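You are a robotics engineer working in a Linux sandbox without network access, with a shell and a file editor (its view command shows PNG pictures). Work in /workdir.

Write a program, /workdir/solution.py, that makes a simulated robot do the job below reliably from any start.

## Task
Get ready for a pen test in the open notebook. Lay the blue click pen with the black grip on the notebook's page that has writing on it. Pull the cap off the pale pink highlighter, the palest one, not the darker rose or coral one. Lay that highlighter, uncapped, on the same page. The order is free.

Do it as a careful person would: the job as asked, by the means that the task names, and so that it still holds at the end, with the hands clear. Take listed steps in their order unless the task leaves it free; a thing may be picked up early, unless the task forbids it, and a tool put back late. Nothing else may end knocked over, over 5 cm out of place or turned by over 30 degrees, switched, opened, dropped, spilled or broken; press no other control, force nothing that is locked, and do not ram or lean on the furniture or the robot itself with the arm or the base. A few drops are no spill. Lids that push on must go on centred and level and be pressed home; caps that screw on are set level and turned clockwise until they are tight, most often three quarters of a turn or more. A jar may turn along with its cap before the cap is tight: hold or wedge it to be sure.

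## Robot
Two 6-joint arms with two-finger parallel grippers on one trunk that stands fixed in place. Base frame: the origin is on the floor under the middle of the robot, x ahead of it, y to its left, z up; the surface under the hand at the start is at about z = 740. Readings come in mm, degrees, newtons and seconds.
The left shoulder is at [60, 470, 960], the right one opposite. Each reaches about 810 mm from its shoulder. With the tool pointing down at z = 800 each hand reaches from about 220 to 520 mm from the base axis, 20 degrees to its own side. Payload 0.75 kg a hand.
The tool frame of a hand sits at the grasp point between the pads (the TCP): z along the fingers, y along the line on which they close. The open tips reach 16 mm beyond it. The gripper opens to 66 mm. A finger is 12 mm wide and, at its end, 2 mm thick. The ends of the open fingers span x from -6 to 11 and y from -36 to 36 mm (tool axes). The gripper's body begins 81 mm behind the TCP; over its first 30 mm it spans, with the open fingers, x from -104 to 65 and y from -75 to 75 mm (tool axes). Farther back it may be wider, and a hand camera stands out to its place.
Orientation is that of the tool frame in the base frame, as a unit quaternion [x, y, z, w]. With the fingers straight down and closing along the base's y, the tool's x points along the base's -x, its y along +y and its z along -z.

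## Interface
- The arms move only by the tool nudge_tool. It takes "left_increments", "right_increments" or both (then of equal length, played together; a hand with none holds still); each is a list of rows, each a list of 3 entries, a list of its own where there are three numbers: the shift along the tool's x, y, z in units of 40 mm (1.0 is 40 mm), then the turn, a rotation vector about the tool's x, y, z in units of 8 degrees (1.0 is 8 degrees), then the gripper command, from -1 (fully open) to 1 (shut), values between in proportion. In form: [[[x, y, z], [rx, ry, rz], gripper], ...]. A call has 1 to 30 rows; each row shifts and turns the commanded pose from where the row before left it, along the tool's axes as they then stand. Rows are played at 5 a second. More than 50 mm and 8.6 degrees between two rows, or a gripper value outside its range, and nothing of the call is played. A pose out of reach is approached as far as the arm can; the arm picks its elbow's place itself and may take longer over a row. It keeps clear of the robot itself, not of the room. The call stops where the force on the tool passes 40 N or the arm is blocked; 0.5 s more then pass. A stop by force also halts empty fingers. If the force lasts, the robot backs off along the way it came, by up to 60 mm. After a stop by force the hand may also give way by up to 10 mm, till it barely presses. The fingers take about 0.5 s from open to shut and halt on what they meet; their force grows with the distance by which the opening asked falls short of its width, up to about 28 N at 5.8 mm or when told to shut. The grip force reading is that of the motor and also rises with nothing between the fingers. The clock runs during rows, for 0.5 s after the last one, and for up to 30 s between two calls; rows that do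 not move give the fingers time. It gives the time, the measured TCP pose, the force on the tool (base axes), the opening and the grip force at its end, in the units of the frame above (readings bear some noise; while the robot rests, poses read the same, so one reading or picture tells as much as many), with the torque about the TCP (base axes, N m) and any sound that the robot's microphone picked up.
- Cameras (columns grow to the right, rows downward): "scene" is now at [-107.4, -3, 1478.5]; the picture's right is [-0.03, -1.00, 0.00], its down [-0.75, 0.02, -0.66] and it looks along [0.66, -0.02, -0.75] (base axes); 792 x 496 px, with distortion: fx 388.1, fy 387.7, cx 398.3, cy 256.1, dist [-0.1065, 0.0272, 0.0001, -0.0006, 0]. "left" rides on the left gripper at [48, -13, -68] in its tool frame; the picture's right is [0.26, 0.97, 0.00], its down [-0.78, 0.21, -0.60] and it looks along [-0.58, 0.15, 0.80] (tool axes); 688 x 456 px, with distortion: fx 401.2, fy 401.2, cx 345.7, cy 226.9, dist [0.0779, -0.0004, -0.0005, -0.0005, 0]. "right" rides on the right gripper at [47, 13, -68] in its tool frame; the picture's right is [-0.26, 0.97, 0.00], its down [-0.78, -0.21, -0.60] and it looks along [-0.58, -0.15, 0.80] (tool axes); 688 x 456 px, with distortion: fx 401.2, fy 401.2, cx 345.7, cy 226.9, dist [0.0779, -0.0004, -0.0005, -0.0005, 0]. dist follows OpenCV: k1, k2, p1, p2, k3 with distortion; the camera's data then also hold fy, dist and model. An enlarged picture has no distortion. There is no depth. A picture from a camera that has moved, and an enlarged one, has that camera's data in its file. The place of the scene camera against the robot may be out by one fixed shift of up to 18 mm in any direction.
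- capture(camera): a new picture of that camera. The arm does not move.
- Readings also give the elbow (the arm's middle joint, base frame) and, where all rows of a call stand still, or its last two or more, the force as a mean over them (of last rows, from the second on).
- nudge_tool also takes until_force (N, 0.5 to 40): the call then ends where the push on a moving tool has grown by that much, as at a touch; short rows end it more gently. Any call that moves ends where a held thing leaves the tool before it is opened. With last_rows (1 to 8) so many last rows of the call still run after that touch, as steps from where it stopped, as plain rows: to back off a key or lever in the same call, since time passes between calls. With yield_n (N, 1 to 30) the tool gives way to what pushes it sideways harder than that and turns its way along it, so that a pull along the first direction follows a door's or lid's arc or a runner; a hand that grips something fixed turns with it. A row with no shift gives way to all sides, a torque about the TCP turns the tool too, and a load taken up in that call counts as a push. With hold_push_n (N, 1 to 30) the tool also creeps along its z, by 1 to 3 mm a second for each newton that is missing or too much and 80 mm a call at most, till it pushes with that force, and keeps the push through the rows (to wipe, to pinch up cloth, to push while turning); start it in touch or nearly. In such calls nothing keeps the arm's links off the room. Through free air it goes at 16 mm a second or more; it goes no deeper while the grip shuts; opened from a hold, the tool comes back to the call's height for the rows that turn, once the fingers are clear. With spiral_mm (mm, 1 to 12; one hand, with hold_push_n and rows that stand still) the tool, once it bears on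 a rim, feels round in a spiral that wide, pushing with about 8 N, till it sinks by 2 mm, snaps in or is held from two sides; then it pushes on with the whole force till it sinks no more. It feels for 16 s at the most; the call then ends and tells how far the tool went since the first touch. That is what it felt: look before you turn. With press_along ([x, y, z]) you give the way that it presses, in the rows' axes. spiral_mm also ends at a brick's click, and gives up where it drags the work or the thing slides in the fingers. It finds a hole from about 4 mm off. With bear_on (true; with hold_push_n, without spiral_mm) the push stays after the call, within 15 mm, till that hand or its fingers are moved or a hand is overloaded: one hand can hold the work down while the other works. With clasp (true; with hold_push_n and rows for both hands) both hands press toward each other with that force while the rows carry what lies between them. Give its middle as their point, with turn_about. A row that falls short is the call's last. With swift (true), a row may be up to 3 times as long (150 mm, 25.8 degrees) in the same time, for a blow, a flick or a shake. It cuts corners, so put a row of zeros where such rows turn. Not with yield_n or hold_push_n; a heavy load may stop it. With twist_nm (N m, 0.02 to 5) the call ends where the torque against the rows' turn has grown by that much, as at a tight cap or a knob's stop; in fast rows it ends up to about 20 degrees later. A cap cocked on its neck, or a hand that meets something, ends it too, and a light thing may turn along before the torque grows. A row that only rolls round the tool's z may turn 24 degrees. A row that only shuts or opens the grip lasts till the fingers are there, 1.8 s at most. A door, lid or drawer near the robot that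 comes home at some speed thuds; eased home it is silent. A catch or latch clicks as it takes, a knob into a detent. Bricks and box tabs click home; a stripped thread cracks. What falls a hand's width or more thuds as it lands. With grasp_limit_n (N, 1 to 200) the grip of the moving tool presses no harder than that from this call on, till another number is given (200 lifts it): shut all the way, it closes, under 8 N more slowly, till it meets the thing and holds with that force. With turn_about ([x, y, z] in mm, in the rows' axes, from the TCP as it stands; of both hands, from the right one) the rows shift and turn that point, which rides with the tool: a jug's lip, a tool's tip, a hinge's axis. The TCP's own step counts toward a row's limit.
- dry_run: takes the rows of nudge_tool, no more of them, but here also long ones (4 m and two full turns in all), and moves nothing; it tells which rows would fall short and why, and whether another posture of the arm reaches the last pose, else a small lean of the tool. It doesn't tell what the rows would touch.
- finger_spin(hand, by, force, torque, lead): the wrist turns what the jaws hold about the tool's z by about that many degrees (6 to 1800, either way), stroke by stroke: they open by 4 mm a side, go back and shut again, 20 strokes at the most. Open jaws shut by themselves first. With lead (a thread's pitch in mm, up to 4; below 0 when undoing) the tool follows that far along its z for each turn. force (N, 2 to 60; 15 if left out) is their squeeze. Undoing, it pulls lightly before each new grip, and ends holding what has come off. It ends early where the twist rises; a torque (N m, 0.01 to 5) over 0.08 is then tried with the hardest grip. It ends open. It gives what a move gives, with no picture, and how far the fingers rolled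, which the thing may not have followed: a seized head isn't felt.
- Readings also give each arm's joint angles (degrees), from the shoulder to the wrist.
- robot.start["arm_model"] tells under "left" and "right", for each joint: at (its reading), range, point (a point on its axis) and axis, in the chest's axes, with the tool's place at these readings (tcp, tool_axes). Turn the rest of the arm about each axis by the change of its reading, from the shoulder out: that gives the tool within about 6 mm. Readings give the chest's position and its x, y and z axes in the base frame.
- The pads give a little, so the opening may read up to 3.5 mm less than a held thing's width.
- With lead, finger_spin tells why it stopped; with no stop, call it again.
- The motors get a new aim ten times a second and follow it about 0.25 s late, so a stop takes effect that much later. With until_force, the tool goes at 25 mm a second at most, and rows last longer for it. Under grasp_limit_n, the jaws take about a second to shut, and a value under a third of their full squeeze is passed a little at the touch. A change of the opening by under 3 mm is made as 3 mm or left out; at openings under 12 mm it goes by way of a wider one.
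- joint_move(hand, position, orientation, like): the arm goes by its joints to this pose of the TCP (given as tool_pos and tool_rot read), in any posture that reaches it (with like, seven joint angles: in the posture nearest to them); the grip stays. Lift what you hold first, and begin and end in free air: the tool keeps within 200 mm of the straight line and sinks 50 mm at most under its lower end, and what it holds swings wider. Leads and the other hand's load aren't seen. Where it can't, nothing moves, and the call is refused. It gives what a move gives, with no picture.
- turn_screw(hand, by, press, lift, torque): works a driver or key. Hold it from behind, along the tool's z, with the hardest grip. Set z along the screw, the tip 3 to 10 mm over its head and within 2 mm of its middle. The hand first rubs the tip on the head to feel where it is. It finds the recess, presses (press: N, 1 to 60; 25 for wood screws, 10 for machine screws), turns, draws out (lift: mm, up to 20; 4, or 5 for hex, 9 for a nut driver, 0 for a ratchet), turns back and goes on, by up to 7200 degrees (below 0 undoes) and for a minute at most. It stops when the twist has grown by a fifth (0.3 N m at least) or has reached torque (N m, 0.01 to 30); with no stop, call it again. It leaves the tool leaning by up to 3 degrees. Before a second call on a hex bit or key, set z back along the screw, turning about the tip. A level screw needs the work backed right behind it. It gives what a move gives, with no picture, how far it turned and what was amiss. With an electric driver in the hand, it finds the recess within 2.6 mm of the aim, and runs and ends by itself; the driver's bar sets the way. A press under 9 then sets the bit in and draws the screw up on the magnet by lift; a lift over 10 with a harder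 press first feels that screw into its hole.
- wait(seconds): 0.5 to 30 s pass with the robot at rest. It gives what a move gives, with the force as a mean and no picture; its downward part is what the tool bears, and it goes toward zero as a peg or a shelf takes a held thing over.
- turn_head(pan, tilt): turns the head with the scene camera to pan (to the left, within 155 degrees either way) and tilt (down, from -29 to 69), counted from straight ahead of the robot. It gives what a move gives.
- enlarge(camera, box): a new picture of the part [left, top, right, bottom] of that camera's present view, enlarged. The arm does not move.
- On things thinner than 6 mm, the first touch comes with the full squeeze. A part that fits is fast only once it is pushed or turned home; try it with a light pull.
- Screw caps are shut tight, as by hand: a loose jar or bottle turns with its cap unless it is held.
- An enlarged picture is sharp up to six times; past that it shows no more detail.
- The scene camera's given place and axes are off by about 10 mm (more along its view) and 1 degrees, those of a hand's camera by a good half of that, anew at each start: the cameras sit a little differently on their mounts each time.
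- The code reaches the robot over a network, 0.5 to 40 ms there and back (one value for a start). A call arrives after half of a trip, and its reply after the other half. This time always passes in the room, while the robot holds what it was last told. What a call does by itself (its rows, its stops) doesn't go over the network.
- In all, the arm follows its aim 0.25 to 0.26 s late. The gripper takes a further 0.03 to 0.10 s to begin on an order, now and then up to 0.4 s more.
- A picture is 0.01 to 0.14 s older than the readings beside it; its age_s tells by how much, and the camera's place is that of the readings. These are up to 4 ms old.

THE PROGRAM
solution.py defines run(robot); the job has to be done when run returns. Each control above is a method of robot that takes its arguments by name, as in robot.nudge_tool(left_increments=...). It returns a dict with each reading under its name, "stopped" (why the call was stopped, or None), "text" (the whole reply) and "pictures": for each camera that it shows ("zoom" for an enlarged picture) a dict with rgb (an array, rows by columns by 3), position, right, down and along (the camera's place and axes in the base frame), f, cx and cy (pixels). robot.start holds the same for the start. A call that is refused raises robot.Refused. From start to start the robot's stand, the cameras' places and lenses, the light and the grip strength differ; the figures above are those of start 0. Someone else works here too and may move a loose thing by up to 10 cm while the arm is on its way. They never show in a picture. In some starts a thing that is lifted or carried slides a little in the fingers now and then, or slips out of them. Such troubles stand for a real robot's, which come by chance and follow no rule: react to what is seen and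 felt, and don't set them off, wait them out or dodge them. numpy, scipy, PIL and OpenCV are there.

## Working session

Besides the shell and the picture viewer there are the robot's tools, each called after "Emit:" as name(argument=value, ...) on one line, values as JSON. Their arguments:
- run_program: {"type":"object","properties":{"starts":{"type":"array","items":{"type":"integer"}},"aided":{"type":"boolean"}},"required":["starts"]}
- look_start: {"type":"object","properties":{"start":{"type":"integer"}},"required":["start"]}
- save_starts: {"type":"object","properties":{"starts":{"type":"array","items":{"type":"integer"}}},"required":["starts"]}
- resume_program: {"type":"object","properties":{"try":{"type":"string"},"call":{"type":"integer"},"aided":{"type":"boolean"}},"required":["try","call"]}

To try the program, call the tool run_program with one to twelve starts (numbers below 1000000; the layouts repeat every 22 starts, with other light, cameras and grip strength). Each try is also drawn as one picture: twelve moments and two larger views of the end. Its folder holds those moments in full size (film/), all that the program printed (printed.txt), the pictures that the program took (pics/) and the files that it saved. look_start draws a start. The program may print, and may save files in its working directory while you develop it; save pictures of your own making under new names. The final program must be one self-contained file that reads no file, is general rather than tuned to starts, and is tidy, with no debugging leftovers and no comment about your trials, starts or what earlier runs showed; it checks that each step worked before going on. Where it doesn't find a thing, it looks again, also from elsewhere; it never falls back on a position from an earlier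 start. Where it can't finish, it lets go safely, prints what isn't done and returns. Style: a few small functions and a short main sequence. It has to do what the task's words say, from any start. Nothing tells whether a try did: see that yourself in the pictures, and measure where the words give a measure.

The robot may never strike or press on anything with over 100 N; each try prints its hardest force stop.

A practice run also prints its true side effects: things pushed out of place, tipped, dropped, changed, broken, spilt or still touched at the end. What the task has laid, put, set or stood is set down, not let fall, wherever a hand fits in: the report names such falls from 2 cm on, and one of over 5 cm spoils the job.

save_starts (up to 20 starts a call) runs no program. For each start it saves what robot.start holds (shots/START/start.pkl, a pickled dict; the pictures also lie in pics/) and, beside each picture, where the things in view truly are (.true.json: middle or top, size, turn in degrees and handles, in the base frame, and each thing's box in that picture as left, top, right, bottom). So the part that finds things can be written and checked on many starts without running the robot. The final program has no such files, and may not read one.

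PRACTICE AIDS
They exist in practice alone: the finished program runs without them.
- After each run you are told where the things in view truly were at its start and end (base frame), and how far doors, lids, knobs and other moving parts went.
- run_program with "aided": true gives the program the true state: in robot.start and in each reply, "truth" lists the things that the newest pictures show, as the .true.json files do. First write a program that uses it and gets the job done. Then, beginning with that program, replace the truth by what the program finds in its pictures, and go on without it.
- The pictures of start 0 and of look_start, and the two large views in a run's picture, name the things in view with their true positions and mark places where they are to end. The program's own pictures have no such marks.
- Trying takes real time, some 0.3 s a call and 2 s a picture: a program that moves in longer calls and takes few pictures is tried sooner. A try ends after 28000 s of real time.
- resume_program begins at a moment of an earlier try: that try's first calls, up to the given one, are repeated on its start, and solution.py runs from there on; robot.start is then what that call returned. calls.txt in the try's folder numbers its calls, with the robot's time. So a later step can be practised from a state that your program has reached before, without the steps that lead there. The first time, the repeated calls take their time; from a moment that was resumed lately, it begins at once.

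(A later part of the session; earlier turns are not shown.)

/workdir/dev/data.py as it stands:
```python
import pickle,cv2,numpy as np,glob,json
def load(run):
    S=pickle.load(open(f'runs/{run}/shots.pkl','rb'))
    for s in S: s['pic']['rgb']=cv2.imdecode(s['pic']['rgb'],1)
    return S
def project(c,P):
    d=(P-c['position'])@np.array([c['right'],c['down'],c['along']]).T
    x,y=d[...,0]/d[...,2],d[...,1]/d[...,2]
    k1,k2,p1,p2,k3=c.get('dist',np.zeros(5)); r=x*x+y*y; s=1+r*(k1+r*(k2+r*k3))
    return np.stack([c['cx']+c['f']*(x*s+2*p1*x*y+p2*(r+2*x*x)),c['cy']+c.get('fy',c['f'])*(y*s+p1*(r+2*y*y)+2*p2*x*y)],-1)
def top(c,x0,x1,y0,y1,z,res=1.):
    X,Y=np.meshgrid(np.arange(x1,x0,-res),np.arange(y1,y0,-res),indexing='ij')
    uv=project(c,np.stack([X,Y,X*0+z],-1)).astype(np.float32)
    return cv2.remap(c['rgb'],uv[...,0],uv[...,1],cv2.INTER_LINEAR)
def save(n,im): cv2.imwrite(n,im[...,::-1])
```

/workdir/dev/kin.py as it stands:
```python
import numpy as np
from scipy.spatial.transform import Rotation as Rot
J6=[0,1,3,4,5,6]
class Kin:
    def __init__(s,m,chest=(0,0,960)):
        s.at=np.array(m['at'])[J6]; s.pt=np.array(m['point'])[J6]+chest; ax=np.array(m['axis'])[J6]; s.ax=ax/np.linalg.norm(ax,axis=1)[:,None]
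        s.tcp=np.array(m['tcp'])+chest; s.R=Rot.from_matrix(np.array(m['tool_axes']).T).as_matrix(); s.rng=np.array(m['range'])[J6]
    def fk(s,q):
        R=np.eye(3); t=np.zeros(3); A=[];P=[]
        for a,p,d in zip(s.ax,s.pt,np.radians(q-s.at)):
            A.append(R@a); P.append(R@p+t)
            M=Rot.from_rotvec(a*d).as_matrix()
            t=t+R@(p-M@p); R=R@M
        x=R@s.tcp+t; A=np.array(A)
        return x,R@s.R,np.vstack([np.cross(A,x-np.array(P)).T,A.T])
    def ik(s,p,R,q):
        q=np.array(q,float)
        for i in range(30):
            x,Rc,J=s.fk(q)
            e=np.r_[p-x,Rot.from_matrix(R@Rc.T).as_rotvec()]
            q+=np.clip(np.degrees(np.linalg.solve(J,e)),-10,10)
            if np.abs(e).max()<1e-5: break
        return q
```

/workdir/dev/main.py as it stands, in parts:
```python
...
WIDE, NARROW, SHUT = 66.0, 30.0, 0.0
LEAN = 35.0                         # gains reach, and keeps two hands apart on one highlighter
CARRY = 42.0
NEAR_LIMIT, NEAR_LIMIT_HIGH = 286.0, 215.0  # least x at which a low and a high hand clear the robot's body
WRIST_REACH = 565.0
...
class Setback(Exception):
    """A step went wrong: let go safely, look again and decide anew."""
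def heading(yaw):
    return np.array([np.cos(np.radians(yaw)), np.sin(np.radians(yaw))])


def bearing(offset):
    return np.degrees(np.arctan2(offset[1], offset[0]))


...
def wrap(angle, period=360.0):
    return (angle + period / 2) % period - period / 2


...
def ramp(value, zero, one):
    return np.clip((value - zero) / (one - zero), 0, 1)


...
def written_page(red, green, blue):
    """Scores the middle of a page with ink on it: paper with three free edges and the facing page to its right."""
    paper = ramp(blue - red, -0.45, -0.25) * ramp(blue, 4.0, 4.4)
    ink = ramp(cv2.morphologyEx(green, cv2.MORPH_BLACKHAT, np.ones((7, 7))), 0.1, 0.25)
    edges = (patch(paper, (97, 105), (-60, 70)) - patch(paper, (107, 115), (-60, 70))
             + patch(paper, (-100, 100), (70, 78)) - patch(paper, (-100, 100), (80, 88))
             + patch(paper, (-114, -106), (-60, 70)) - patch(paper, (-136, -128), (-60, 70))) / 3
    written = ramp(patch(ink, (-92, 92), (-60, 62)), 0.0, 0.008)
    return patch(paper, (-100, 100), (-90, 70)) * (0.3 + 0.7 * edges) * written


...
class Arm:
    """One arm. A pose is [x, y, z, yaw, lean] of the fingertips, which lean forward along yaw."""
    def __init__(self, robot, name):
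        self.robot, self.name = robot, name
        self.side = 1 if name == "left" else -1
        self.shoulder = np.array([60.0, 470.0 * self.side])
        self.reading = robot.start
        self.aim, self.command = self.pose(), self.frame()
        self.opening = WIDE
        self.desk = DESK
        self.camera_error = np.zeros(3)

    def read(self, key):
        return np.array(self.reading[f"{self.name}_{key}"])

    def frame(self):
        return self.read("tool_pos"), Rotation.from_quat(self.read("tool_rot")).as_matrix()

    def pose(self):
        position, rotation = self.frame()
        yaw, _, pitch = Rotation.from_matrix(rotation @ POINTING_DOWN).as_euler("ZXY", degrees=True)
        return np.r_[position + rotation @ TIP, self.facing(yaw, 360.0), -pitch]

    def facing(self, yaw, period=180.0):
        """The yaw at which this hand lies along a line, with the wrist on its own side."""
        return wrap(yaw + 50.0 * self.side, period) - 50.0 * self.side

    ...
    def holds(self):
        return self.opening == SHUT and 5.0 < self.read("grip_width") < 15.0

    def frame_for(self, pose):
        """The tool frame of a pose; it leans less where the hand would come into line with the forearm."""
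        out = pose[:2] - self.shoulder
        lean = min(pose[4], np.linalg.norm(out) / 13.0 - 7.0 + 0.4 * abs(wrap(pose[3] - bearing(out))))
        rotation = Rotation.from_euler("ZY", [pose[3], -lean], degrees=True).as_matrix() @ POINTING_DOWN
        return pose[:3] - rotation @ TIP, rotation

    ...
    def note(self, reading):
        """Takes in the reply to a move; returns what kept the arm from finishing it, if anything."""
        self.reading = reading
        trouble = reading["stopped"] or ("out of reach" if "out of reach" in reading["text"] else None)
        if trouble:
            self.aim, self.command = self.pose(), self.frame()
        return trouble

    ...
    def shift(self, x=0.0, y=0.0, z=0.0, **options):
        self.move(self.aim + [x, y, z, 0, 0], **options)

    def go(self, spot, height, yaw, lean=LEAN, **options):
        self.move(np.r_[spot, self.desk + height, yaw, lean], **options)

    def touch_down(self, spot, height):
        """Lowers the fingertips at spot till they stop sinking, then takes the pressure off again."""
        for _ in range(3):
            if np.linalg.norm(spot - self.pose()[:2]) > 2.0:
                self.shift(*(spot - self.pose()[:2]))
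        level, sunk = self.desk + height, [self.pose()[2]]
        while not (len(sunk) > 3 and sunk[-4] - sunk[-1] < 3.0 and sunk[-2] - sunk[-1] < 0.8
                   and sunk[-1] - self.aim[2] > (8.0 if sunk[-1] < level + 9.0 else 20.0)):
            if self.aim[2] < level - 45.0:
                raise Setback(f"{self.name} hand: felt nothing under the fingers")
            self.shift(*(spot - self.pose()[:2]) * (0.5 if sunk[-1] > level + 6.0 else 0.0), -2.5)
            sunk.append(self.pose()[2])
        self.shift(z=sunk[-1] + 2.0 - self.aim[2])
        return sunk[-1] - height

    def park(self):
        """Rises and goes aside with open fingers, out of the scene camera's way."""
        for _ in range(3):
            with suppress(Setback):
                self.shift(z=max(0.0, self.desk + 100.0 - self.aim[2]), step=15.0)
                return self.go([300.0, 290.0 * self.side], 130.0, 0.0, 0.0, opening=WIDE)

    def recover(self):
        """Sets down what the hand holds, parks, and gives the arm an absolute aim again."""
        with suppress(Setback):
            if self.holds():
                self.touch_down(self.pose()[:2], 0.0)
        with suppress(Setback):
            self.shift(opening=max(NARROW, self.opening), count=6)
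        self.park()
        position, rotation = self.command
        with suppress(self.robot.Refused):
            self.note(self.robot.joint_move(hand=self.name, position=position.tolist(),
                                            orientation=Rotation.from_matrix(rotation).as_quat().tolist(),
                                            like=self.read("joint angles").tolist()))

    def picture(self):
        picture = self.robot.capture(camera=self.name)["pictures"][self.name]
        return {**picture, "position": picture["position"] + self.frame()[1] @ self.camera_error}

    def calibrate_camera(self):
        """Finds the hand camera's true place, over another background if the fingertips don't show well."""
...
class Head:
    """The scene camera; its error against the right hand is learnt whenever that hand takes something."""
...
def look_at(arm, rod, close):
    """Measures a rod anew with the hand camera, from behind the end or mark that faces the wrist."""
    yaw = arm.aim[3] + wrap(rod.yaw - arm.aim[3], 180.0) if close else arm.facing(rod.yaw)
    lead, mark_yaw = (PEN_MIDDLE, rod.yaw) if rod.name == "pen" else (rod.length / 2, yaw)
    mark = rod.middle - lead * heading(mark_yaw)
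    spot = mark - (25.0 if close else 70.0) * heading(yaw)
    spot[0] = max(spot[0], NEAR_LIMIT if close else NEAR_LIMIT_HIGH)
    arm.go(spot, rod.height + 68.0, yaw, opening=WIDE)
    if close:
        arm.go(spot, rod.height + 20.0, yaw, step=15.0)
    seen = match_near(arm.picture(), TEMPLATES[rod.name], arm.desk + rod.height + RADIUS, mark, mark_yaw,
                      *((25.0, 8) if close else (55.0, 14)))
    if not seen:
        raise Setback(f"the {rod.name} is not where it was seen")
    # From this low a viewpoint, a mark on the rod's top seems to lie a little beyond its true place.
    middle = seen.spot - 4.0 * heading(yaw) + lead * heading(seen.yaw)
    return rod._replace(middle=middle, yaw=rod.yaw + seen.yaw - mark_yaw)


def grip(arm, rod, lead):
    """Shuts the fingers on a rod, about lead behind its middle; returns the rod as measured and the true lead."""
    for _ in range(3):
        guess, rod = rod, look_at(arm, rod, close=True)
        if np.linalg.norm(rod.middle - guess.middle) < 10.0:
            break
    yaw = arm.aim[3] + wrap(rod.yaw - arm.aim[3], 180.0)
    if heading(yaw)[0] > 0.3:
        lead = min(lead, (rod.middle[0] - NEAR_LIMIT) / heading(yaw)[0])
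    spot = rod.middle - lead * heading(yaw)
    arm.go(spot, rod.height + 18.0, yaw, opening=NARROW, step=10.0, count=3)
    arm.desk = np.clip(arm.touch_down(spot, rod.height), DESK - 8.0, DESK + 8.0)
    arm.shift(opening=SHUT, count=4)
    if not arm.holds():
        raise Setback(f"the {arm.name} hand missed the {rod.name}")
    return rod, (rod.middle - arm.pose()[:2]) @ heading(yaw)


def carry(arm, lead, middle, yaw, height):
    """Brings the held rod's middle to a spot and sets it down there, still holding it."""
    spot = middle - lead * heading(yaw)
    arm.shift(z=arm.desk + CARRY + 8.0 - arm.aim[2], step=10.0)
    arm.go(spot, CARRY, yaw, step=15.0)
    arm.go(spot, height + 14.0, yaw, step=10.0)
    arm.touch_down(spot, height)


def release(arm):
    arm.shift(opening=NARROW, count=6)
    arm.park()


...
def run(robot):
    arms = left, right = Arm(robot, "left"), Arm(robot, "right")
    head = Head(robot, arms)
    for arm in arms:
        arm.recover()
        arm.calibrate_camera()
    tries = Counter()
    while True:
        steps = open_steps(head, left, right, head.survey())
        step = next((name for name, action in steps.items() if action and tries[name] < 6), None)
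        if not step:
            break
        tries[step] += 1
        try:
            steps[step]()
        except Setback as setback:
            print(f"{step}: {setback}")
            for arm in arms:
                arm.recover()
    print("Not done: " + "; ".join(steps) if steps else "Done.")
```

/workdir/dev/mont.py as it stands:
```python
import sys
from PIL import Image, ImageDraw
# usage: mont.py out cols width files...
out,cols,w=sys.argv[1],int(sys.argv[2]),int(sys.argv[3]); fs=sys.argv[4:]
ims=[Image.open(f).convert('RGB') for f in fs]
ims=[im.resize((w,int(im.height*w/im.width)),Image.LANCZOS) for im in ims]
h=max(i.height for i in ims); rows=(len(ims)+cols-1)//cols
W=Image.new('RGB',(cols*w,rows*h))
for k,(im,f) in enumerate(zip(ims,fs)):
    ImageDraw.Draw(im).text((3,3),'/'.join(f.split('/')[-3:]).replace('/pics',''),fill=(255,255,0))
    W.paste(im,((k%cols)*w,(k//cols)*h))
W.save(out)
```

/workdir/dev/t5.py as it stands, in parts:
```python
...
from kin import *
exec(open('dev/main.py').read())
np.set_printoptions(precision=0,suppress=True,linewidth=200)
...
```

```bash
cd /workdir; python3 - <<'E'
s=open('dev/main.py').read()
s=s.replace("np.linalg.norm(out) / 13.0 - 7.0 + 0.4 * abs(wrap(pose[3] - bearing(out))))","np.linalg.norm(out) / 13.0 - 8.5 + (wrap(pose[3] - bearing(out)) / 10.0) ** 2)")
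s=s.replace("np.ones((7, 7))), 0.1, 0.25)","np.ones((7, 7))), 0.08, 0.2)").replace("0.0, 0.008)","0.0, 0.005)")
open('dev/main.py','w').write(s)
E
cat > dev/shim.py <<'E'


# ---- development logging
np.set_printoptions(precision=1, suppress=True, linewidth=250)
def _log(*a):
    import re
    with open('log.txt','a') as f: f.write(re.sub(r'np\.float\d+|array','',' '.join(str(x) for x in a))+'\n')
_note=Arm.note
def _n(self,r):
    goal=self.aim.copy(); t=_note(self,r)
    _log(f" t={r['time']} {self.name[0]} {goal} err {self.pose()-goal} F {self.read('contact_force')} w {self.read('grip_width')} {t or ''} {r.get('sound') or ''}")
    if t: _log('TEXT',r['text'][:500])
    return t
Arm.note=_n
def _wrap(name,f):
    def g(*a,**k):
        r=f(*a,**k)
        def s(x):
            if isinstance(x,tuple): return '('+' '.join(s(y) for y in x)+')'
            return str(np.round(x,2)) if isinstance(x,(float,np.floating)) else str(x)
        _log(name,getattr(a[0],'name','') if not isinstance(a[0],dict) else getattr(a[1],'__name__',''),s(r)); return r
    return g
for _k in ('look_at','grip','match_near','camera_error','pull_apart'): globals()[_k]=_wrap(_k.upper(),globals()[_k])
Head.survey=_wrap('SURVEY',Head.survey); Arm.touch_down=_wrap('TOUCH',Arm.touch_down)
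E
python3 dev/t5.py 2>&1 | head -8; cat dev/main.py dev/shim.py > solution.py
```

```text
left min [ 36.   0.  91. -70.  12. -88.] max [ 82.  33. 127.  60.  79. 120.] step [ 7.  5.  8. 13.  5. 18.] lean 29
left min [ 36.   0.  91. -68.  12. -95.] max [ 74.  32. 126.  65.  79. 112.] step [ 6.  5.  8. 12.  5. 16.] lean 29
left min [ 36.  -0.  91. -77.  13. -88.] max [ 69.  33. 134.  61.  79. 122.] step [ 4.  4.  8. 12.  5. 16.] lean 27
left min [ 36.  -1.  91. -27.   7. -93.] max [ 55.  33. 139.  68.  79.  42.] step [ 3.  6.  8. 15.  5. 19.] lean 18
right min [  36.    0.   78.  -40.   12. -108.] max [ 50.  49. 130.  70.  79.  62.] step [ 3.  4.  7. 12.  4. 16.] lean 33
right min [  36.    0.   91.  -51.   12. -107.] max [ 50.  34. 130.  70.  79.  74.] step [ 3.  4.  7. 11.  4. 15.] lean 30
right min [ 36.   0.  53. -29.   7.   1.] max [ 53.  62. 125.   0.  79.  51.] step [ 3.  6.  9. 13.  6. 15.] lean 27
right min [ 36.   0.  68. -48.  33.  36.] max [ 82.  54. 125.   0.  79. 107.] step [6. 5. 7. 5. 4. 9.] lean 35
```

Emit:
run_program(starts=[2])

```text
start 2: the program ran to its end; ended at 324 s after 292 calls; force stops 6, the hardest at 40 N; side effects: none; picture: runs/009_start2/film.png
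truly, at the start (base frame, mm): blue wave pen middle [315.0, 1.0, 745.0], turned -90.0 degrees; notebook's left page top [504.0, -50.0, 753.0], turned -81.0 degrees; pale pink highlighter middle [358.0, 100.0, 745.0], turned -90.0 degrees; pale pink highlighter cap middle [301.0, 100.0, 745.0], turned -90.0 degrees; white postcard middle [500.0, 300.0, 740.0], turned -84.0 degrees; coral felt pen cap middle [495.0, 105.0, 746.0], turned -87.0 degrees; rose highlighter cap middle [491.0, 86.0, 746.0], turned -83.0 degrees; blue wave pen clip middle [359.0, 7.0, 747.0], turned to -0.0 degrees (shut 0.0, open 12.0); blue wave pen button middle [384.0, 0.0, 744.0], slid to -0.0 (shut 0.0, open 5.0); raised right page middle [555.0, -177.0, 786.0], its own corners [[443.0, -133.0, 753.0], [464.0, -258.0, 802.0], [666.0, -227.0, 802.0], [648.0, -101.0, 753.0]], 96% lying open; coral felt pen middle [551.0, 108.0, 745.0], turned -87.0 degrees; brown gel pen middle [530.0, 63.0, 745.0], turned -81.0 degrees; rose highlighter middle [547.0, 93.0, 745.0], turned -83.0 degrees; blossom notebook middle [534.0, -46.0, 747.0], turned -81.0 degrees; red felt pen cap middle [527.0, -386.0, 861.0], turned 78.0 degrees; brown felt pen cap middle [538.0, -377.0, 861.0], turned -12.0 degrees
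truly, at the end (base frame, mm): blue wave pen middle [315.0, 1.0, 745.0], turned -90.0 degrees; notebook's left page top [504.0, -50.0, 753.0], turned -81.0 degrees; pale pink highlighter middle [358.0, 100.0, 745.0], turned -90.0 degrees; pale pink highlighter cap middle [301.0, 100.0, 745.0], turned -90.0 degrees; white postcard middle [500.0, 300.0, 740.0], turned -84.0 degrees; blossom pen pouch middle [530.0, -410.0, 800.0]; raised right page middle [555.0, -177.0, 786.0], its own corners [[443.0, -133.0, 753.0], [464.0, -258.0, 802.0], [666.0, -227.0, 802.0], [648.0, -101.0, 753.0]], 96% lying open; pink postcard middle [490.0, 480.0, 740.0], turned -95.0 degrees; coral felt pen cap middle [495.0, 105.0, 746.0], turned -87.0 degrees; notebook cover middle [556.0, -193.0, 742.0], turned to 180.0 degrees (shut 0.0, open 180.0); rose highlighter cap middle [491.0, 86.0, 746.0], turned -83.0 degrees; brown gel pen tip middle [471.0, 54.0, 746.0], slid to -0.0 (shut 0.0, open 4.0); blue wave pen clip middle [359.0, 7.0, 747.0], turned to -0.0 degrees (shut 0.0, open 12.0); blue wave pen button middle [384.0, 0.0, 744.0], slid to -0.0 (shut 0.0, open 5.0); coral felt pen middle [551.0, 108.0, 745.0], turned -87.0 degrees; rose highlighter middle [547.0, 93.0, 745.0], turned -83.0 degrees
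truly, parts that move: blue wave pen clip turns from 0 (shut) to 12 (open) degrees: -0 at the start, -0 to -0 on the way, -0 at the end; blue wave pen button slides from 0 (shut) to 5 (open) mm: -0 at the start, -0 to -0 on the way, -0 at the end; notebook cover turns from 0 (shut) to 180 (open) degrees: 180 at the start, 180 to 180 on the way, 180 at the end; clear gel pen button slides from 0 (shut) to 5 (open) mm: -0 at the start, -0 to -0 on the way, -0 at the end; clear gel pen clip turns from 0 (shut) to 12 (open) degrees: -0 at the start, -0 to -0 on the way, -0 at the end; brown gel pen tip slides from 0 (shut) to 4 (open) mm: -0 at the start, -0 to -0 on the way, -0 at the end; brown gel pen clip turns from 0 (shut) to 12 (open) degrees: -0 at the start, -0 to -0 on the way, -0 at the end
lay the pen on the page: the pen is not where it was seen
lay the pen on the page: the pen is not where it was seen
lay the pen on the page: the pen is not where it was seen
lay the pen on the page: the pen is not where it was seen
lay the pen on the page: the pen is not where it was seen
lay the pen on the page: the pen is not where it was seen
uncap the highlighter and lay it on the page: left hand: stopped in row 1 (left hand): the force on the tool passed its limit at 40 N (the readings are from after the stop); the commanded pose is now the measured one
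uncap the highlighter and lay it on the page: left hand: stopped in row 1 (left hand): the force on the tool passed its limit at 40 N (the readings are from after the stop); the commanded pose is now the measured one
uncap the highlighter and lay it on the page: left hand: stopped in row 1 (left hand): the force on the tool passed its limit at 40 N (the readings are from after the stop); the commanded pose is now the measured one
uncap the highlighter and lay it on the page: left hand: stopped in row 1 (left hand): the force on the tool passed its limit at 40 N (the readings are from after the stop); the commanded pose is now the measured one
uncap the highlighter and lay it on the page: left hand: stopped in row 1 (left hand): the force on the tool passed its limit at 40 N (the readings are from after the stop); the commanded pose is now the measured one
uncap the highlighter and lay it on the page: left hand: stopped in row 1 (left hand): the force on the tool passed its limit at 40 N (the readings are from after the stop); the commanded pose is now the measured one
Not done: lay the pen on the page; uncap the highlighter and lay it on the page
```

```bash
cd /workdir; ls runs/009_start2 runs/009_start2/pics | head -40 | tr '\n' ' '; head -32 runs/009_start2/log.txt | cut -c1-220; echo ...; grep -n -m1 -B32 -A6 TEXT runs/009_start2/log.txt | cut -c1-200
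```

```text
runs/009_start2: calls.txt film film.png log.txt pics printed.txt solution.py  runs/009_start2/pics: 000_left.json 000_left.png 000_right.json 000_right.png 000_scene.json 000_scene.png 005_left.json 005_left.png 011_right.json 011_right.png 013_scene.json 013_scene.png 014_zoom.json 014_zoom.png 017_right.json 017_right.png 029_scene.json 029_scene.png 030_zoom.json 030_zoom.png 033_right.json 033_right.png 045_scene.json 045_scene.png 046_zoom.json 046_zoom.png 049_right.json 049_right.png 061_scene.json 061_scene.png  t=1.8 l [352.6 211.8 938.9  -0.1  -0.6] err [ 0.7 -1.1 -0.   0.   0. ] F [ 8.1 -7.9  4.9] w 66.1  
 t=2.5 l [352.6 211.8 938.9  -0.1  -0.6] err [ 0.7 -1.1 -0.   0.   0. ] F [ 8.1 -7.8  3.8] w 66.1  
 t=3.8 l [300. 290. 870.   0.   0.] err [ 0.9 -1.2 -2.  -0.1 -0.8] F [ 11.5 -10.2  -2.2] w 66.1  
 t=4.5 l [300. 290. 870.   0.   0.] err [-1.   1.1 -4.5 -0.1 -0.6] F [ 8.7 -5.6  1.3] w 66.1  
CAMERA_ERROR  [-4.4 -0.6  6.9]
 t=6.3 r [ 318.7 -138.6  977.3    0.    -0.5] err [0.  0.4 0.  0.  0. ] F [2.8 2.7 3. ] w 66.1  
 t=7.0 r [ 318.7 -138.6  977.3    0.    -0.5] err [0.  0.4 0.  0.  0. ] F [3.  2.8 3.1] w 66.1  
 t=8.9 r [ 300. -290.  870.    0.    0.] err [-1.   0.9 -1.9 -0.1 -0.6] F [11.9  9.3 -3.3] w 66.1  
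 t=9.6 r [ 300. -290.  870.    0.    0.] err [-1.  -0.6 -2.7 -0.1 -0.5] F [1.9 1.3 0.9] w 66.1  
CAMERA_ERROR  [-0.4 -8.5  4.8]
MATCH_NEAR written_page (0.99 [524.4 -48. ] 9.0)
MATCH_NEAR pen_junction (1.0 [294.   0.] 0.0)
MATCH_NEAR highlighter_end (0.98 [412. 100.] 180.0)
MATCH_NEAR highlighter_end (0.97 [268. 101.] 360.0)
SURVEY  ((0.99 [524.4 -48. ] 9.0) (pen [306.   0.] 0.0 138.0 0.0) (highlighter [340.  100.5] -0.4 144.0 0.0) [335. -15.])
 t=17.8 r [224.   0. 808.   0.  35.] err [-1.8 -6.  -5.8 -0.2 -0.6] F [ -1.  -15.6   3.7] w 66.1  
MATCH_NEAR pen_junction None
 t=19.7 l [300. 290. 870.   0.   0.] err [-1.   1.1 -4.6 -0.2 -0.6] F [ 9.3 -4.4  1.5] w 66.1  
 t=20.4 l [300. 290. 870.   0.   0.] err [-1.   1.1 -4.6 -0.2 -0.6] F [ 8.3 -5.7  2.8] w 66.1  
 t=21.1 l [300. 290. 870.   0.   0.] err [-1.   1.1 -4.6 -0.2 -0.6] F [ 8.2 -4.4  2.2] w 66.1  
 t=21.8 l [300. 290. 870.   0.   0.] err [-1.   1.1 -4.6 -0.2 -0.6] F [ 8.8 -5.5  1.3] w 66.1  
 t=23.5 r [224.   0. 808.   0.  35.] err [-1.4 -4.6 -5.6 -0.2 -0.4] F [ -0.8 -16.5   3.6] w 66.1  
 t=24.6 r [224.   0. 840.   0.  35.] err [ -1.3  -9.8 -27.   -0.1  -0.4] F [ 1.3  0.4 -8.7] w 66.1  
 t=27.4 r [ 300. -290.  870.    0.    0.] err [-3.1  0.2 -8.7  0.2 -0.9] F [ 7.8  7.  -6.1] w 66.1  
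 t=28.1 r [ 300. -290.  870.    0.    0.] err [-3.3 -1.5 -8.6  0.1 -1.3] F [ 5.6  7.1 -6.4] w 66.1  
MATCH_NEAR written_page (0.99 [524.4 -48. ] 9.0)
MATCH_NEAR pen_junction (0.99 [294.   0.] 0.0)
MATCH_NEAR highlighter_end (0.98 [412. 100.] 180.0)
MATCH_NEAR highlighter_end (0.97 [268. 101.] 360.0)
SURVEY  ((0.99 [524.4 -48. ] 9.0) (pen [306.   0.] 0.0 138.0 0.0) (highlighter [340.  100.5] -0.4 144.0 0.0) [335. -15.])
 t=36.2 r [224.   0. 808.   0.  35.] err [ 1.4 -6.6 -6.1 -0.1 -0.6] F [ -0.7 -15.    3.5] w 66.1  
MATCH_NEAR pen_junction None
...
104-MATCH_NEAR highlighter_end (0.97 [268. 101.] 360.0)
105-SURVEY  ((0.99 [524.4 -48. ] 9.0) (pen [306.   -0.2] -1.0 138.0 0.0) (highlighter [340.  100.5] -0.4 144.0 0.0) [335. -15.])
106- t=126.8 l [215.  101.5 808.   -0.4  35. ] err [-1.3  6.  -5.3  0.1 -0.8] F [-0.7 13.4  2.9] w 66.1  
107-MATCH_NEAR highlighter_end (0.97 [307.4  72.6] -3.4)
108-LOOK_AT left (highlighter [375.3  68.4] -3.4 144.0 0.0)
109- t=128.1 l [286.   74.1 808.   -3.4  35. ] err [-3.7  5.7 -5.5  0.  -0.5] F [-5.1 13.3  3.8] w 66.1  
110- t=129.4 l [286.   74.1 760.   -3.4  35. ] err [-2.   5.  -4.2  0.2 -0.5] F [-2.5  7.7  5.5] w 66.1  
111-MATCH_NEAR highlighter_end (0.57 [293.3  74.2] 2.6)
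112-LOOK_AT left (highlighter [361.2  77.7] 2.6 144.0 0.0)
113- t=130.3 l [286.   73.3 808.    2.6  35. ] err [ -2.3  11.4 -20.3  -0.1  -1. ] F [-0.6  4.6 -8.4] w 66.1  
114- t=131.7 l [286.   73.3 760.    2.6  35. ] err [-1.4  6.8 -3.7  0.2 -0.5] F [-1.7  9.5  5. ] w 66.1  
115-MATCH_NEAR highlighter_end (0.88 [269.7  81.6] -3.4)
116-LOOK_AT left (highlighter [337.6  77.2] -3.4 144.0 0.0)
117- t=132.6 l [286.   82.9 808.   -3.4  35. ] err [ -3.5   4.3 -15.9   0.2  -0.6] F [  3.2 -13.1  -6.7] w 66.1  
118- t=134.0 l [286.   82.9 760.   -3.4  35. ] err [-2.1  1.3 -1.3  0.1 -0.3] F [-0.6 -0.5  4.7] w 66.1  
119-MATCH_NEAR highlighter_end (0.97 [269.8  82.1] -4.4)
120-LOOK_AT left (highlighter [337.6  76.8] -4.4 144.0 0.0)
121- t=135.1 l [286.   80.8 758.   -4.4  35. ] err [-1.8  3.5 -2.8  0.2 -0.2] F [-2.8  5.7  5.5] w 30.4  
122- t=135.8 l [287.8  77.3 758.   -4.4  35. ] err [-3.1  5.7 -4.8 -0.1 -0.3] F [-4.9 12.8  4.8] w 30.4  
123- t=136.6 l [289.1  75.1 758.   -4.4  35. ] err [-3.2  5.7 -4.5 -0.  -0.6] F [-5.1 14.1  5.8] w 30.4  
124- t=137.3 l [289.1  75.1 755.5  -4.4  35. ] err [-2.9  5.8 -4.8 -0.1 -0.6] F [-4.4 11.9  5.8] w 30.4  
125- t=138.0 l [289.   75.  753.   -4.4  35. ] err [-2.4  6.2 -4.5 -0.  -0.7] F [-4.7 13.2  6.6] w 30.4  
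126- t=138.7 l [288.7  74.8 750.5  -4.4  35. ] err [-2.1  6.7 -4.9  0.1 -0.6] F [-3.3 11.2  6.6] w 30.4  
127- t=139.4 l [288.7  74.8 748.   -4.4  35. ] err [-2.1  6.6 -4.   0.1 -0.6] F [-4.8 11.   5.4] w 30.4  
128- t=140.2 l [288.7  74.8 745.5  -4.4  35. ] err [-1.7  6.3 -4.4  0.1 -0.6] F [-3.6 12.6  6.5] w 30.4  
129- t=140.9 l [288.7  74.8 743.   -4.4  35. ] err [-1.9  6.1 -4.6  0.1 -0.6] F [-4.   9.8  6.9] w 30.4  
130- t=141.6 l [288.7  74.8 740.5  -4.4  35. ] err [-2.   6.1 -2.7  0.  -0.5] F [-7.4 13.1 11.4] w 29.7  
131- t=142.3 l [288.7  74.8 738.   -4.4  35. ] err [-2.1  5.8 -0.4  0.2 -0.4] F [-6.5 16.9 16. ] w 29.0  
132- t=143.0 l [288.7  74.8 735.5  -4.4  35. ] err [-2.1  5.5  2.   0.2 -0.3] F [-10.5  22.2  21.4] w 28.7  
133- t=143.7 l [288.7  74.8 733.   -4.4  35. ] err [-2.2  5.2  4.5  0.3 -0.2] F [-9.9 18.4 23. ] w 28.3  
134- t=144.4 l [288.7  74.8 730.5  -4.4  35. ] err [-2.2  5.   6.9  0.3 -0.1] F [-13.   24.4  28.2] w 27.6  
135- t=145.3 l [288.7  74.8 728.   -4.4  35. ] err [-2.3  5.7  9.6  0.4  0.1] F [-3.9  4.9  5.5] w 29.0 stopped in row 1 (left hand): the force on the tool passed its limit at 40 N (the readings are f
136:TEXT time: 145.3
137-left_tool_pos: [282.9, 80.5, 754.7]
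138-left_tool_rot: [0.036, 0.953, -0.003, 0.302]
139-left_contact_force: [-3.9, 4.9, 5.5]
140-left_torque: [-0.24, 0.19, -0.24]
141-left_grip_width: 29.0
142-left_grip_force: 0.1
```

```bash
cd /workdir; ls runs/009_start2/pics | grep left.png | head -8 | tr '\n' ' '; cat > dev/pp.py <<'E'
import json,cv2,numpy as np
def pic(run,n):
    d=json.load(open(f'runs/{run}/pics/{n}.json')); d={k:(np.array(v) if isinstance(v,list) else v) for k,v in d.items()}
    d['rgb']=cv2.imread(f'runs/{run}/pics/{n}.png')[...,::-1].copy(); return d
E
L=$(ls runs/009_start2/pics/*left.png | sed -n '3,5p'); python3 dev/mont.py pics/m.png 3 520 runs/009_start2/pics/{005_left,011_right,017_right}.png $L; cat runs/009_start2/pics/017_right.json
```

```text
000_left.png 005_left.png 112_left.png 115_left.png 118_left.png 122_left.png 152_left.png 156_left.png {"position": [142.5, 7.6, 848.2], "right": [0.2132, 0.9682, 0.1311], "down": [0.3012, -0.1927, 0.9339], "along": [0.9294, -0.1597, -0.3327], "f": 401.2, "cx": 345.7, "cy": 226.9, "fy": 401.2, "dist": [0.0779, -0.0004, -0.0005, -0.0005, 0], "model": "radial", "age_s": 0.047}
```

View /workdir/pics/m.png

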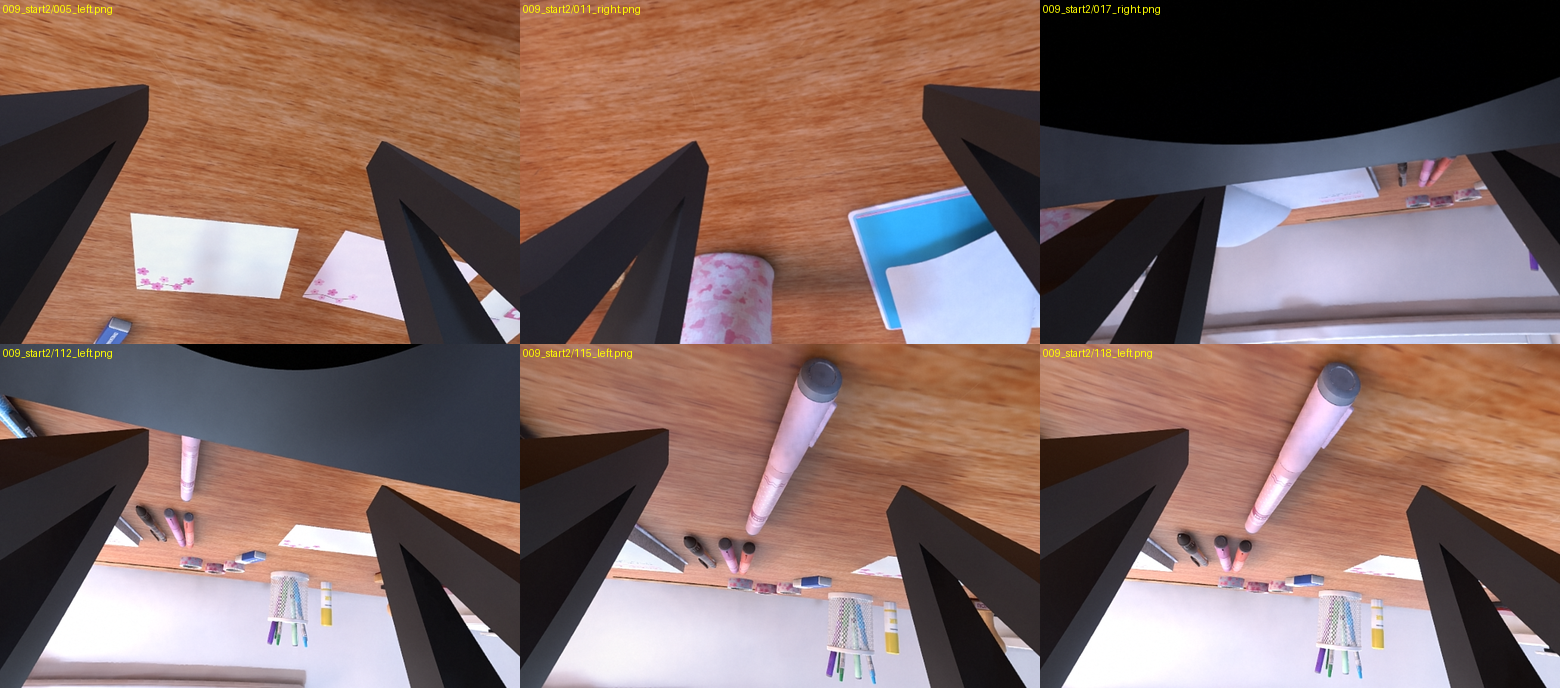

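```bash
cd /workdir; python3 - <<'E'
import re,numpy as np
for s in (0,6,17):
    seq=[]
    for l in open(f'runs/007_start{s}/printed.txt'):
        m=re.match(r't=\S+ (\w+) aim \[(.*?)\] err \[(.*?)\] F \[(.*?)\]',l)
        if m:
            a,e,F=[np.array(x.split(),float) for x in m.groups()[1:]]; seq.append((a[2],a[2]+e[2],F[2],a[0]))
        elif l.startswith('TOUCH'):
            n=len(re.search(r'\[(.*?)\]',l).group(1).split())+1; q=np.array(seq[-n:])[-11:]
            print(s,l.split()[1][0],int(q[-1,3]),' '.join(f'{z-740:.1f}/{f:.0f}' for z,f in q[:,1:3]))
E
```

```text
0 r 361 15.5/3 15.3/4 14.3/4 12.1/6 10.5/4 7.7/5 4.6/4 2.1/5 1.1/8 1.1/11 1.0/15
0 r 563 53.7/3 30.6/5 28.4/6 25.0/6 23.1/6 21.0/6 19.8/6 16.8/6 16.6/5 15.3/8 15.3/11
0 l 349 16.4/7 16.0/6 15.0/6 12.1/6 8.8/8 6.7/6 4.4/8 1.6/7 -0.6/9 -0.7/13 -0.8/17
0 l 323 31.8/6 30.1/-1 26.8/-3 26.4/-2 26.1/-2 26.4/1
0 r 386 15.3/5 14.2/6 13.6/5 12.2/5 9.5/4 7.6/5 5.9/4 2.6/7 2.7/9 2.7/12 2.6/16
0 l 314 21.9/7 17.9/9 15.3/9 12.5/8 10.0/9 7.5/8 4.4/9 2.3/9 0.8/11 0.5/12 0.4/15
0 r 486 16.0/-6 16.1/-8 15.8/-6 15.8/-4 16.3/-2 16.2/-3 16.7/-1 17.0/2 17.7/3 18.1/4
6 r 363 12.2/5 10.5/6 7.4/5 5.9/5 2.3/5 0.0/5 -2.6/5 -5.4/6 -5.7/10 -5.8/11 -5.9/15
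6 r 562 50.1/3 26.3/6 23.2/6 21.1/7 17.7/6 17.9/6 16.6/8 16.2/5
6 l 346 15.2/4 15.4/3 15.5/5 13.2/4 11.1/4 7.7/5 5.9/5 3.1/5 0.7/6 0.6/5 0.6/10
6 l 323 33.5/7 30.6/-2 28.6/-2 26.8/-1 25.8/-1 26.5/1
6 r 381 12.3/3 12.2/1 12.0/4 11.9/7 11.9/9
6 l 319 19.6/3 16.1/6 11.5/8 8.7/8 6.4/7 4.2/8 1.4/8 -0.3/8 -1.6/8 -1.7/12 -2.0/14
6 r 532 33.5/6 31.8/6 31.6/4 29.6/4 25.4/5 21.7/6 19.0/6 15.2/6 13.6/7 13.6/5 13.4/9
17 r 311 16.9/6 13.8/6 12.4/6 10.5/6 8.9/7 5.8/7 4.3/6 1.7/6 0.9/10 0.8/12 0.7/17
17 r 513 32.5/5 32.4/5 30.0/5 27.9/6 25.7/6 22.2/5 20.2/7 19.8/7 19.3/8
17 l 342 18.1/6 16.6/7 13.7/6 10.9/7 9.2/7 7.1/8 4.5/6 1.2/6 0.9/9 0.7/16 0.7/21
17 l 329 25.1/5 22.0/6 20.1/6 18.4/6 15.5/7 12.6/6 8.7/7 5.7/8 4.9/11 5.0/14 4.9/21
17 r 365 128.1/9 116.0/4 105.3/0 98.7/-2 98.5/-2 98.5/-2 98.5/-1 98.9/-1 98.7/-0 98.3/-0 98.3/-0
17 l 292 32.4/0 37.4/5 35.7/6 34.0/7 33.0/6 30.4/7 29.9/6 29.9/7 29.9/6
17 r 458 106.1/2 105.8/2 103.7/3 101.6/5 99.6/5 97.2/4 94.9/4
```

```bash
cd /workdir; python3 - <<'E'
s=open('dev/main.py').read()
def rep(a,b,new):
    global s
    i=s.index(a); j=s.index(b,i); s=s[:i]+new+s[j:]
s=s.replace("NEAR_LIMIT, NEAR_LIMIT_HIGH = 286.0, 215.0  # least x at which a low and a high hand clear the robot's body","NEAR_LIMIT = 286.0                  # the least x at which a leaning hand clears the robot's body")
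s=s.replace("CARRY = 42.0","CARRY = 44.0")
s=s.replace("        self.aim, self.command = self.pose(), self.frame()\n        self.opening = WIDE\n","        self.take_bearings()\n        self.opening = WIDE\n")
s=s.replace("        if trouble:\n            self.aim, self.command = self.pose(), self.frame()\n","        if trouble:\n            self.take_bearings()\n")
s=s.replace("    def facing(self","""    def take_bearings(self):
        \"\"\"Counts further moves from where the hand is read to be.\"\"\"
        self.aim, self.command = self.pose(), self.frame()

    def push(self):
        return self.read("contact_force")[2]

    def facing(self""")
rep("    def touch_down","    def picture",'''    def touch_down(self, spot, height):
        """Lowers the fingertips at spot till they bear on something, and eases off; returns the desk's z as felt."""
        level, friction = self.desk + height, [7.0]
        for _ in range(3):
            if np.linalg.norm(spot - self.pose()[:2]) > 2.0:
                self.shift(*(spot - self.pose()[:2]))
        while True:
            before = self.pose()[2]
            self.shift(*(spot - self.pose()[:2]) * (0.5 if before > level + 7.0 else 0.0), -2.5)
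            felt = self.pose()[2]
            if before - felt > 1.2:
                friction.append(self.push())
            elif self.push() > max(7.0, np.median(friction)) + 4.0:
                break
            if self.aim[2] < level - 50.0:
                raise Setback(f"{self.name} hand: it felt nothing under the fingers")
        for _ in range(8):
            if self.push() > 4.0:
                self.shift(z=3.0)
        return felt - height

    def park(self):
        """Goes up and aside with open fingers, and ends sinking, so that joint friction is as in a descent."""
        for _ in range(3):
            with suppress(Setback):
                self.shift(z=max(0.0, self.desk + 100.0 - self.aim[2]), step=15.0)
                self.go([300.0, 290.0 * self.side], 150.0, 0.0, 0.0, opening=WIDE)
                self.shift(z=-25.0, step=15.0)
                return self.take_bearings()

    def recover(self):
        """Sets down what the hand holds, and parks."""
        with suppress(Setback):
            if self.holds():
                self.touch_down(self.pose()[:2], 0.0)
        with suppress(Setback):
            self.shift(opening=max(NARROW, self.opening), count=6)
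        self.park()

''')
rep("    spot = mark - (25.0 if close","    seen = match_near",'''    spot = mark - (25.0 if close else 70.0) * heading(yaw)
    if close:
        spot[0] = max(spot[0], NEAR_LIMIT + np.clip(mark[0] + 12.0 - NEAR_LIMIT, 0.0, 14.0))
        arm.go(spot, rod.height + 18.0, yaw, step=15.0)
    else:
        # Near the robot the hand stands more upright, or the robot's body would block its camera.
        spot[0] = max(spot[0], NEAR_LIMIT - 30.0)
        arm.go(spot, rod.height + 70.0, yaw, LEAN * ramp(spot[0], NEAR_LIMIT - 30.0, NEAR_LIMIT + 14.0))
''')
s=s.replace("arm.go(spot, rod.height + 18.0, yaw, opening=NARROW","arm.go(spot, rod.height + 17.0, yaw, opening=NARROW")
s=s.replace("arm.shift(z=arm.desk + CARRY + 8.0 - arm.aim[2]","arm.shift(z=arm.desk + CARRY + 10.0 - arm.aim[2]")
s=s.replace("arm.go(spot, height + 14.0, yaw, step=10.0)","arm.go(spot, height + 16.0, yaw, step=10.0)")
s=s.replace("        arm.recover()\n        arm.calibrate_camera()","        arm.park()\n        arm.calibrate_camera()")
open('dev/main.py','w').write(s)
E
cat dev/main.py dev/shim.py > solution.py; python3 -m pyflakes dev/main.py 2>&1 | head -5; python3 -c "import solution"
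```

```text
python3.13: No module named pyflakes
```

Emit:
run_program(starts=[2])

```text
start 2: the program ran to its end; ended at 151 s after 137 calls; force stops 0; side effects: none; picture: runs/010_start2/film.png
truly, at the start (base frame, mm): blue wave pen middle [315.0, 1.0, 745.0], turned -90.0 degrees; notebook's left page top [504.0, -50.0, 753.0], turned -81.0 degrees; pale pink highlighter middle [358.0, 100.0, 745.0], turned -90.0 degrees; pale pink highlighter cap middle [301.0, 100.0, 745.0], turned -90.0 degrees; white postcard middle [500.0, 300.0, 740.0], turned -84.0 degrees; coral felt pen cap middle [495.0, 105.0, 746.0], turned -87.0 degrees; rose highlighter cap middle [491.0, 86.0, 746.0], turned -83.0 degrees; blue wave pen clip middle [359.0, 7.0, 747.0], turned to -0.0 degrees (shut 0.0, open 12.0); blue wave pen button middle [384.0, 0.0, 744.0], slid to -0.0 (shut 0.0, open 5.0); raised right page middle [555.0, -177.0, 786.0], its own corners [[443.0, -133.0, 753.0], [464.0, -258.0, 802.0], [666.0, -227.0, 802.0], [648.0, -101.0, 753.0]], 96% lying open; coral felt pen middle [551.0, 108.0, 745.0], turned -87.0 degrees; brown gel pen middle [530.0, 63.0, 745.0], turned -81.0 degrees; rose highlighter middle [547.0, 93.0, 745.0], turned -83.0 degrees; blossom notebook middle [534.0, -46.0, 747.0], turned -81.0 degrees; red felt pen cap middle [527.0, -386.0, 861.0], turned 78.0 degrees; brown felt pen cap middle [538.0, -377.0, 861.0], turned -12.0 degrees
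truly, at the end (base frame, mm): blue wave pen middle [506.0, -20.0, 758.0], turned -73.0 degrees; notebook's left page top [502.0, -46.0, 753.0], turned -82.0 degrees; pale pink highlighter middle [511.0, -67.0, 759.0], turned 107.0 degrees; white postcard middle [500.0, 300.0, 740.0], turned -84.0 degrees; blossom pen pouch middle [530.0, -410.0, 800.0]; pale pink highlighter cap middle [343.0, 61.0, 745.0], turned -180.0 degrees; raised right page middle [552.0, -173.0, 786.0], its own corners [[440.0, -128.0, 753.0], [460.0, -254.0, 801.0], [662.0, -224.0, 801.0], [646.0, -97.0, 753.0]], 95% lying open; pink postcard middle [490.0, 480.0, 740.0], turned -95.0 degrees; coral felt pen cap middle [495.0, 105.0, 746.0], turned -87.0 degrees; notebook cover middle [552.0, -189.0, 742.0], turned to 180.0 degrees (shut 0.0, open 180.0); rose highlighter cap middle [491.0, 86.0, 746.0], turned -83.0 degrees; brown gel pen tip middle [471.0, 54.0, 746.0], slid to -0.0 (shut 0.0, open 4.0); coral felt pen middle [551.0, 108.0, 745.0], turned -87.0 degrees; rose highlighter middle [547.0, 93.0, 745.0], turned -83.0 degrees; brown gel pen middle [530.0, 63.0, 745.0], turned -81.0 degrees; coaster middle [490.0, -570.0, 743.0], turned -90.0 degrees
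truly, parts that move: blue wave pen clip turns from 0 (shut) to 12 (open) degrees: -0 at the start, -0 to -0 on the way, -0 at the end; blue wave pen button slides from 0 (shut) to 5 (open) mm: -0 at the start, -0 to -0 on the way, -0 at the end; notebook cover turns from 0 (shut) to 180 (open) degrees: 180 at the start, 180 to 180 on the way, 180 at the end; clear gel pen button slides from 0 (shut) to 5 (open) mm: -0 at the start, -0 to -0 on the way, -0 at the end; clear gel pen clip turns from 0 (shut) to 12 (open) degrees: -0 at the start, -0 to -0 on the way, -0 at the end; brown gel pen tip slides from 0 (shut) to 4 (open) mm: -0 at the start, -0 to -0 on the way, -0 at the end; brown gel pen clip turns from 0 (shut) to 12 (open) degrees: -0 at the start, -0 to -0 on the way, -0 at the end; brown gel pen button slides from 0 (shut) to 5 (open) mm: -0 at the start, -0 to -0 on the way, -0 at the end
Done.
```

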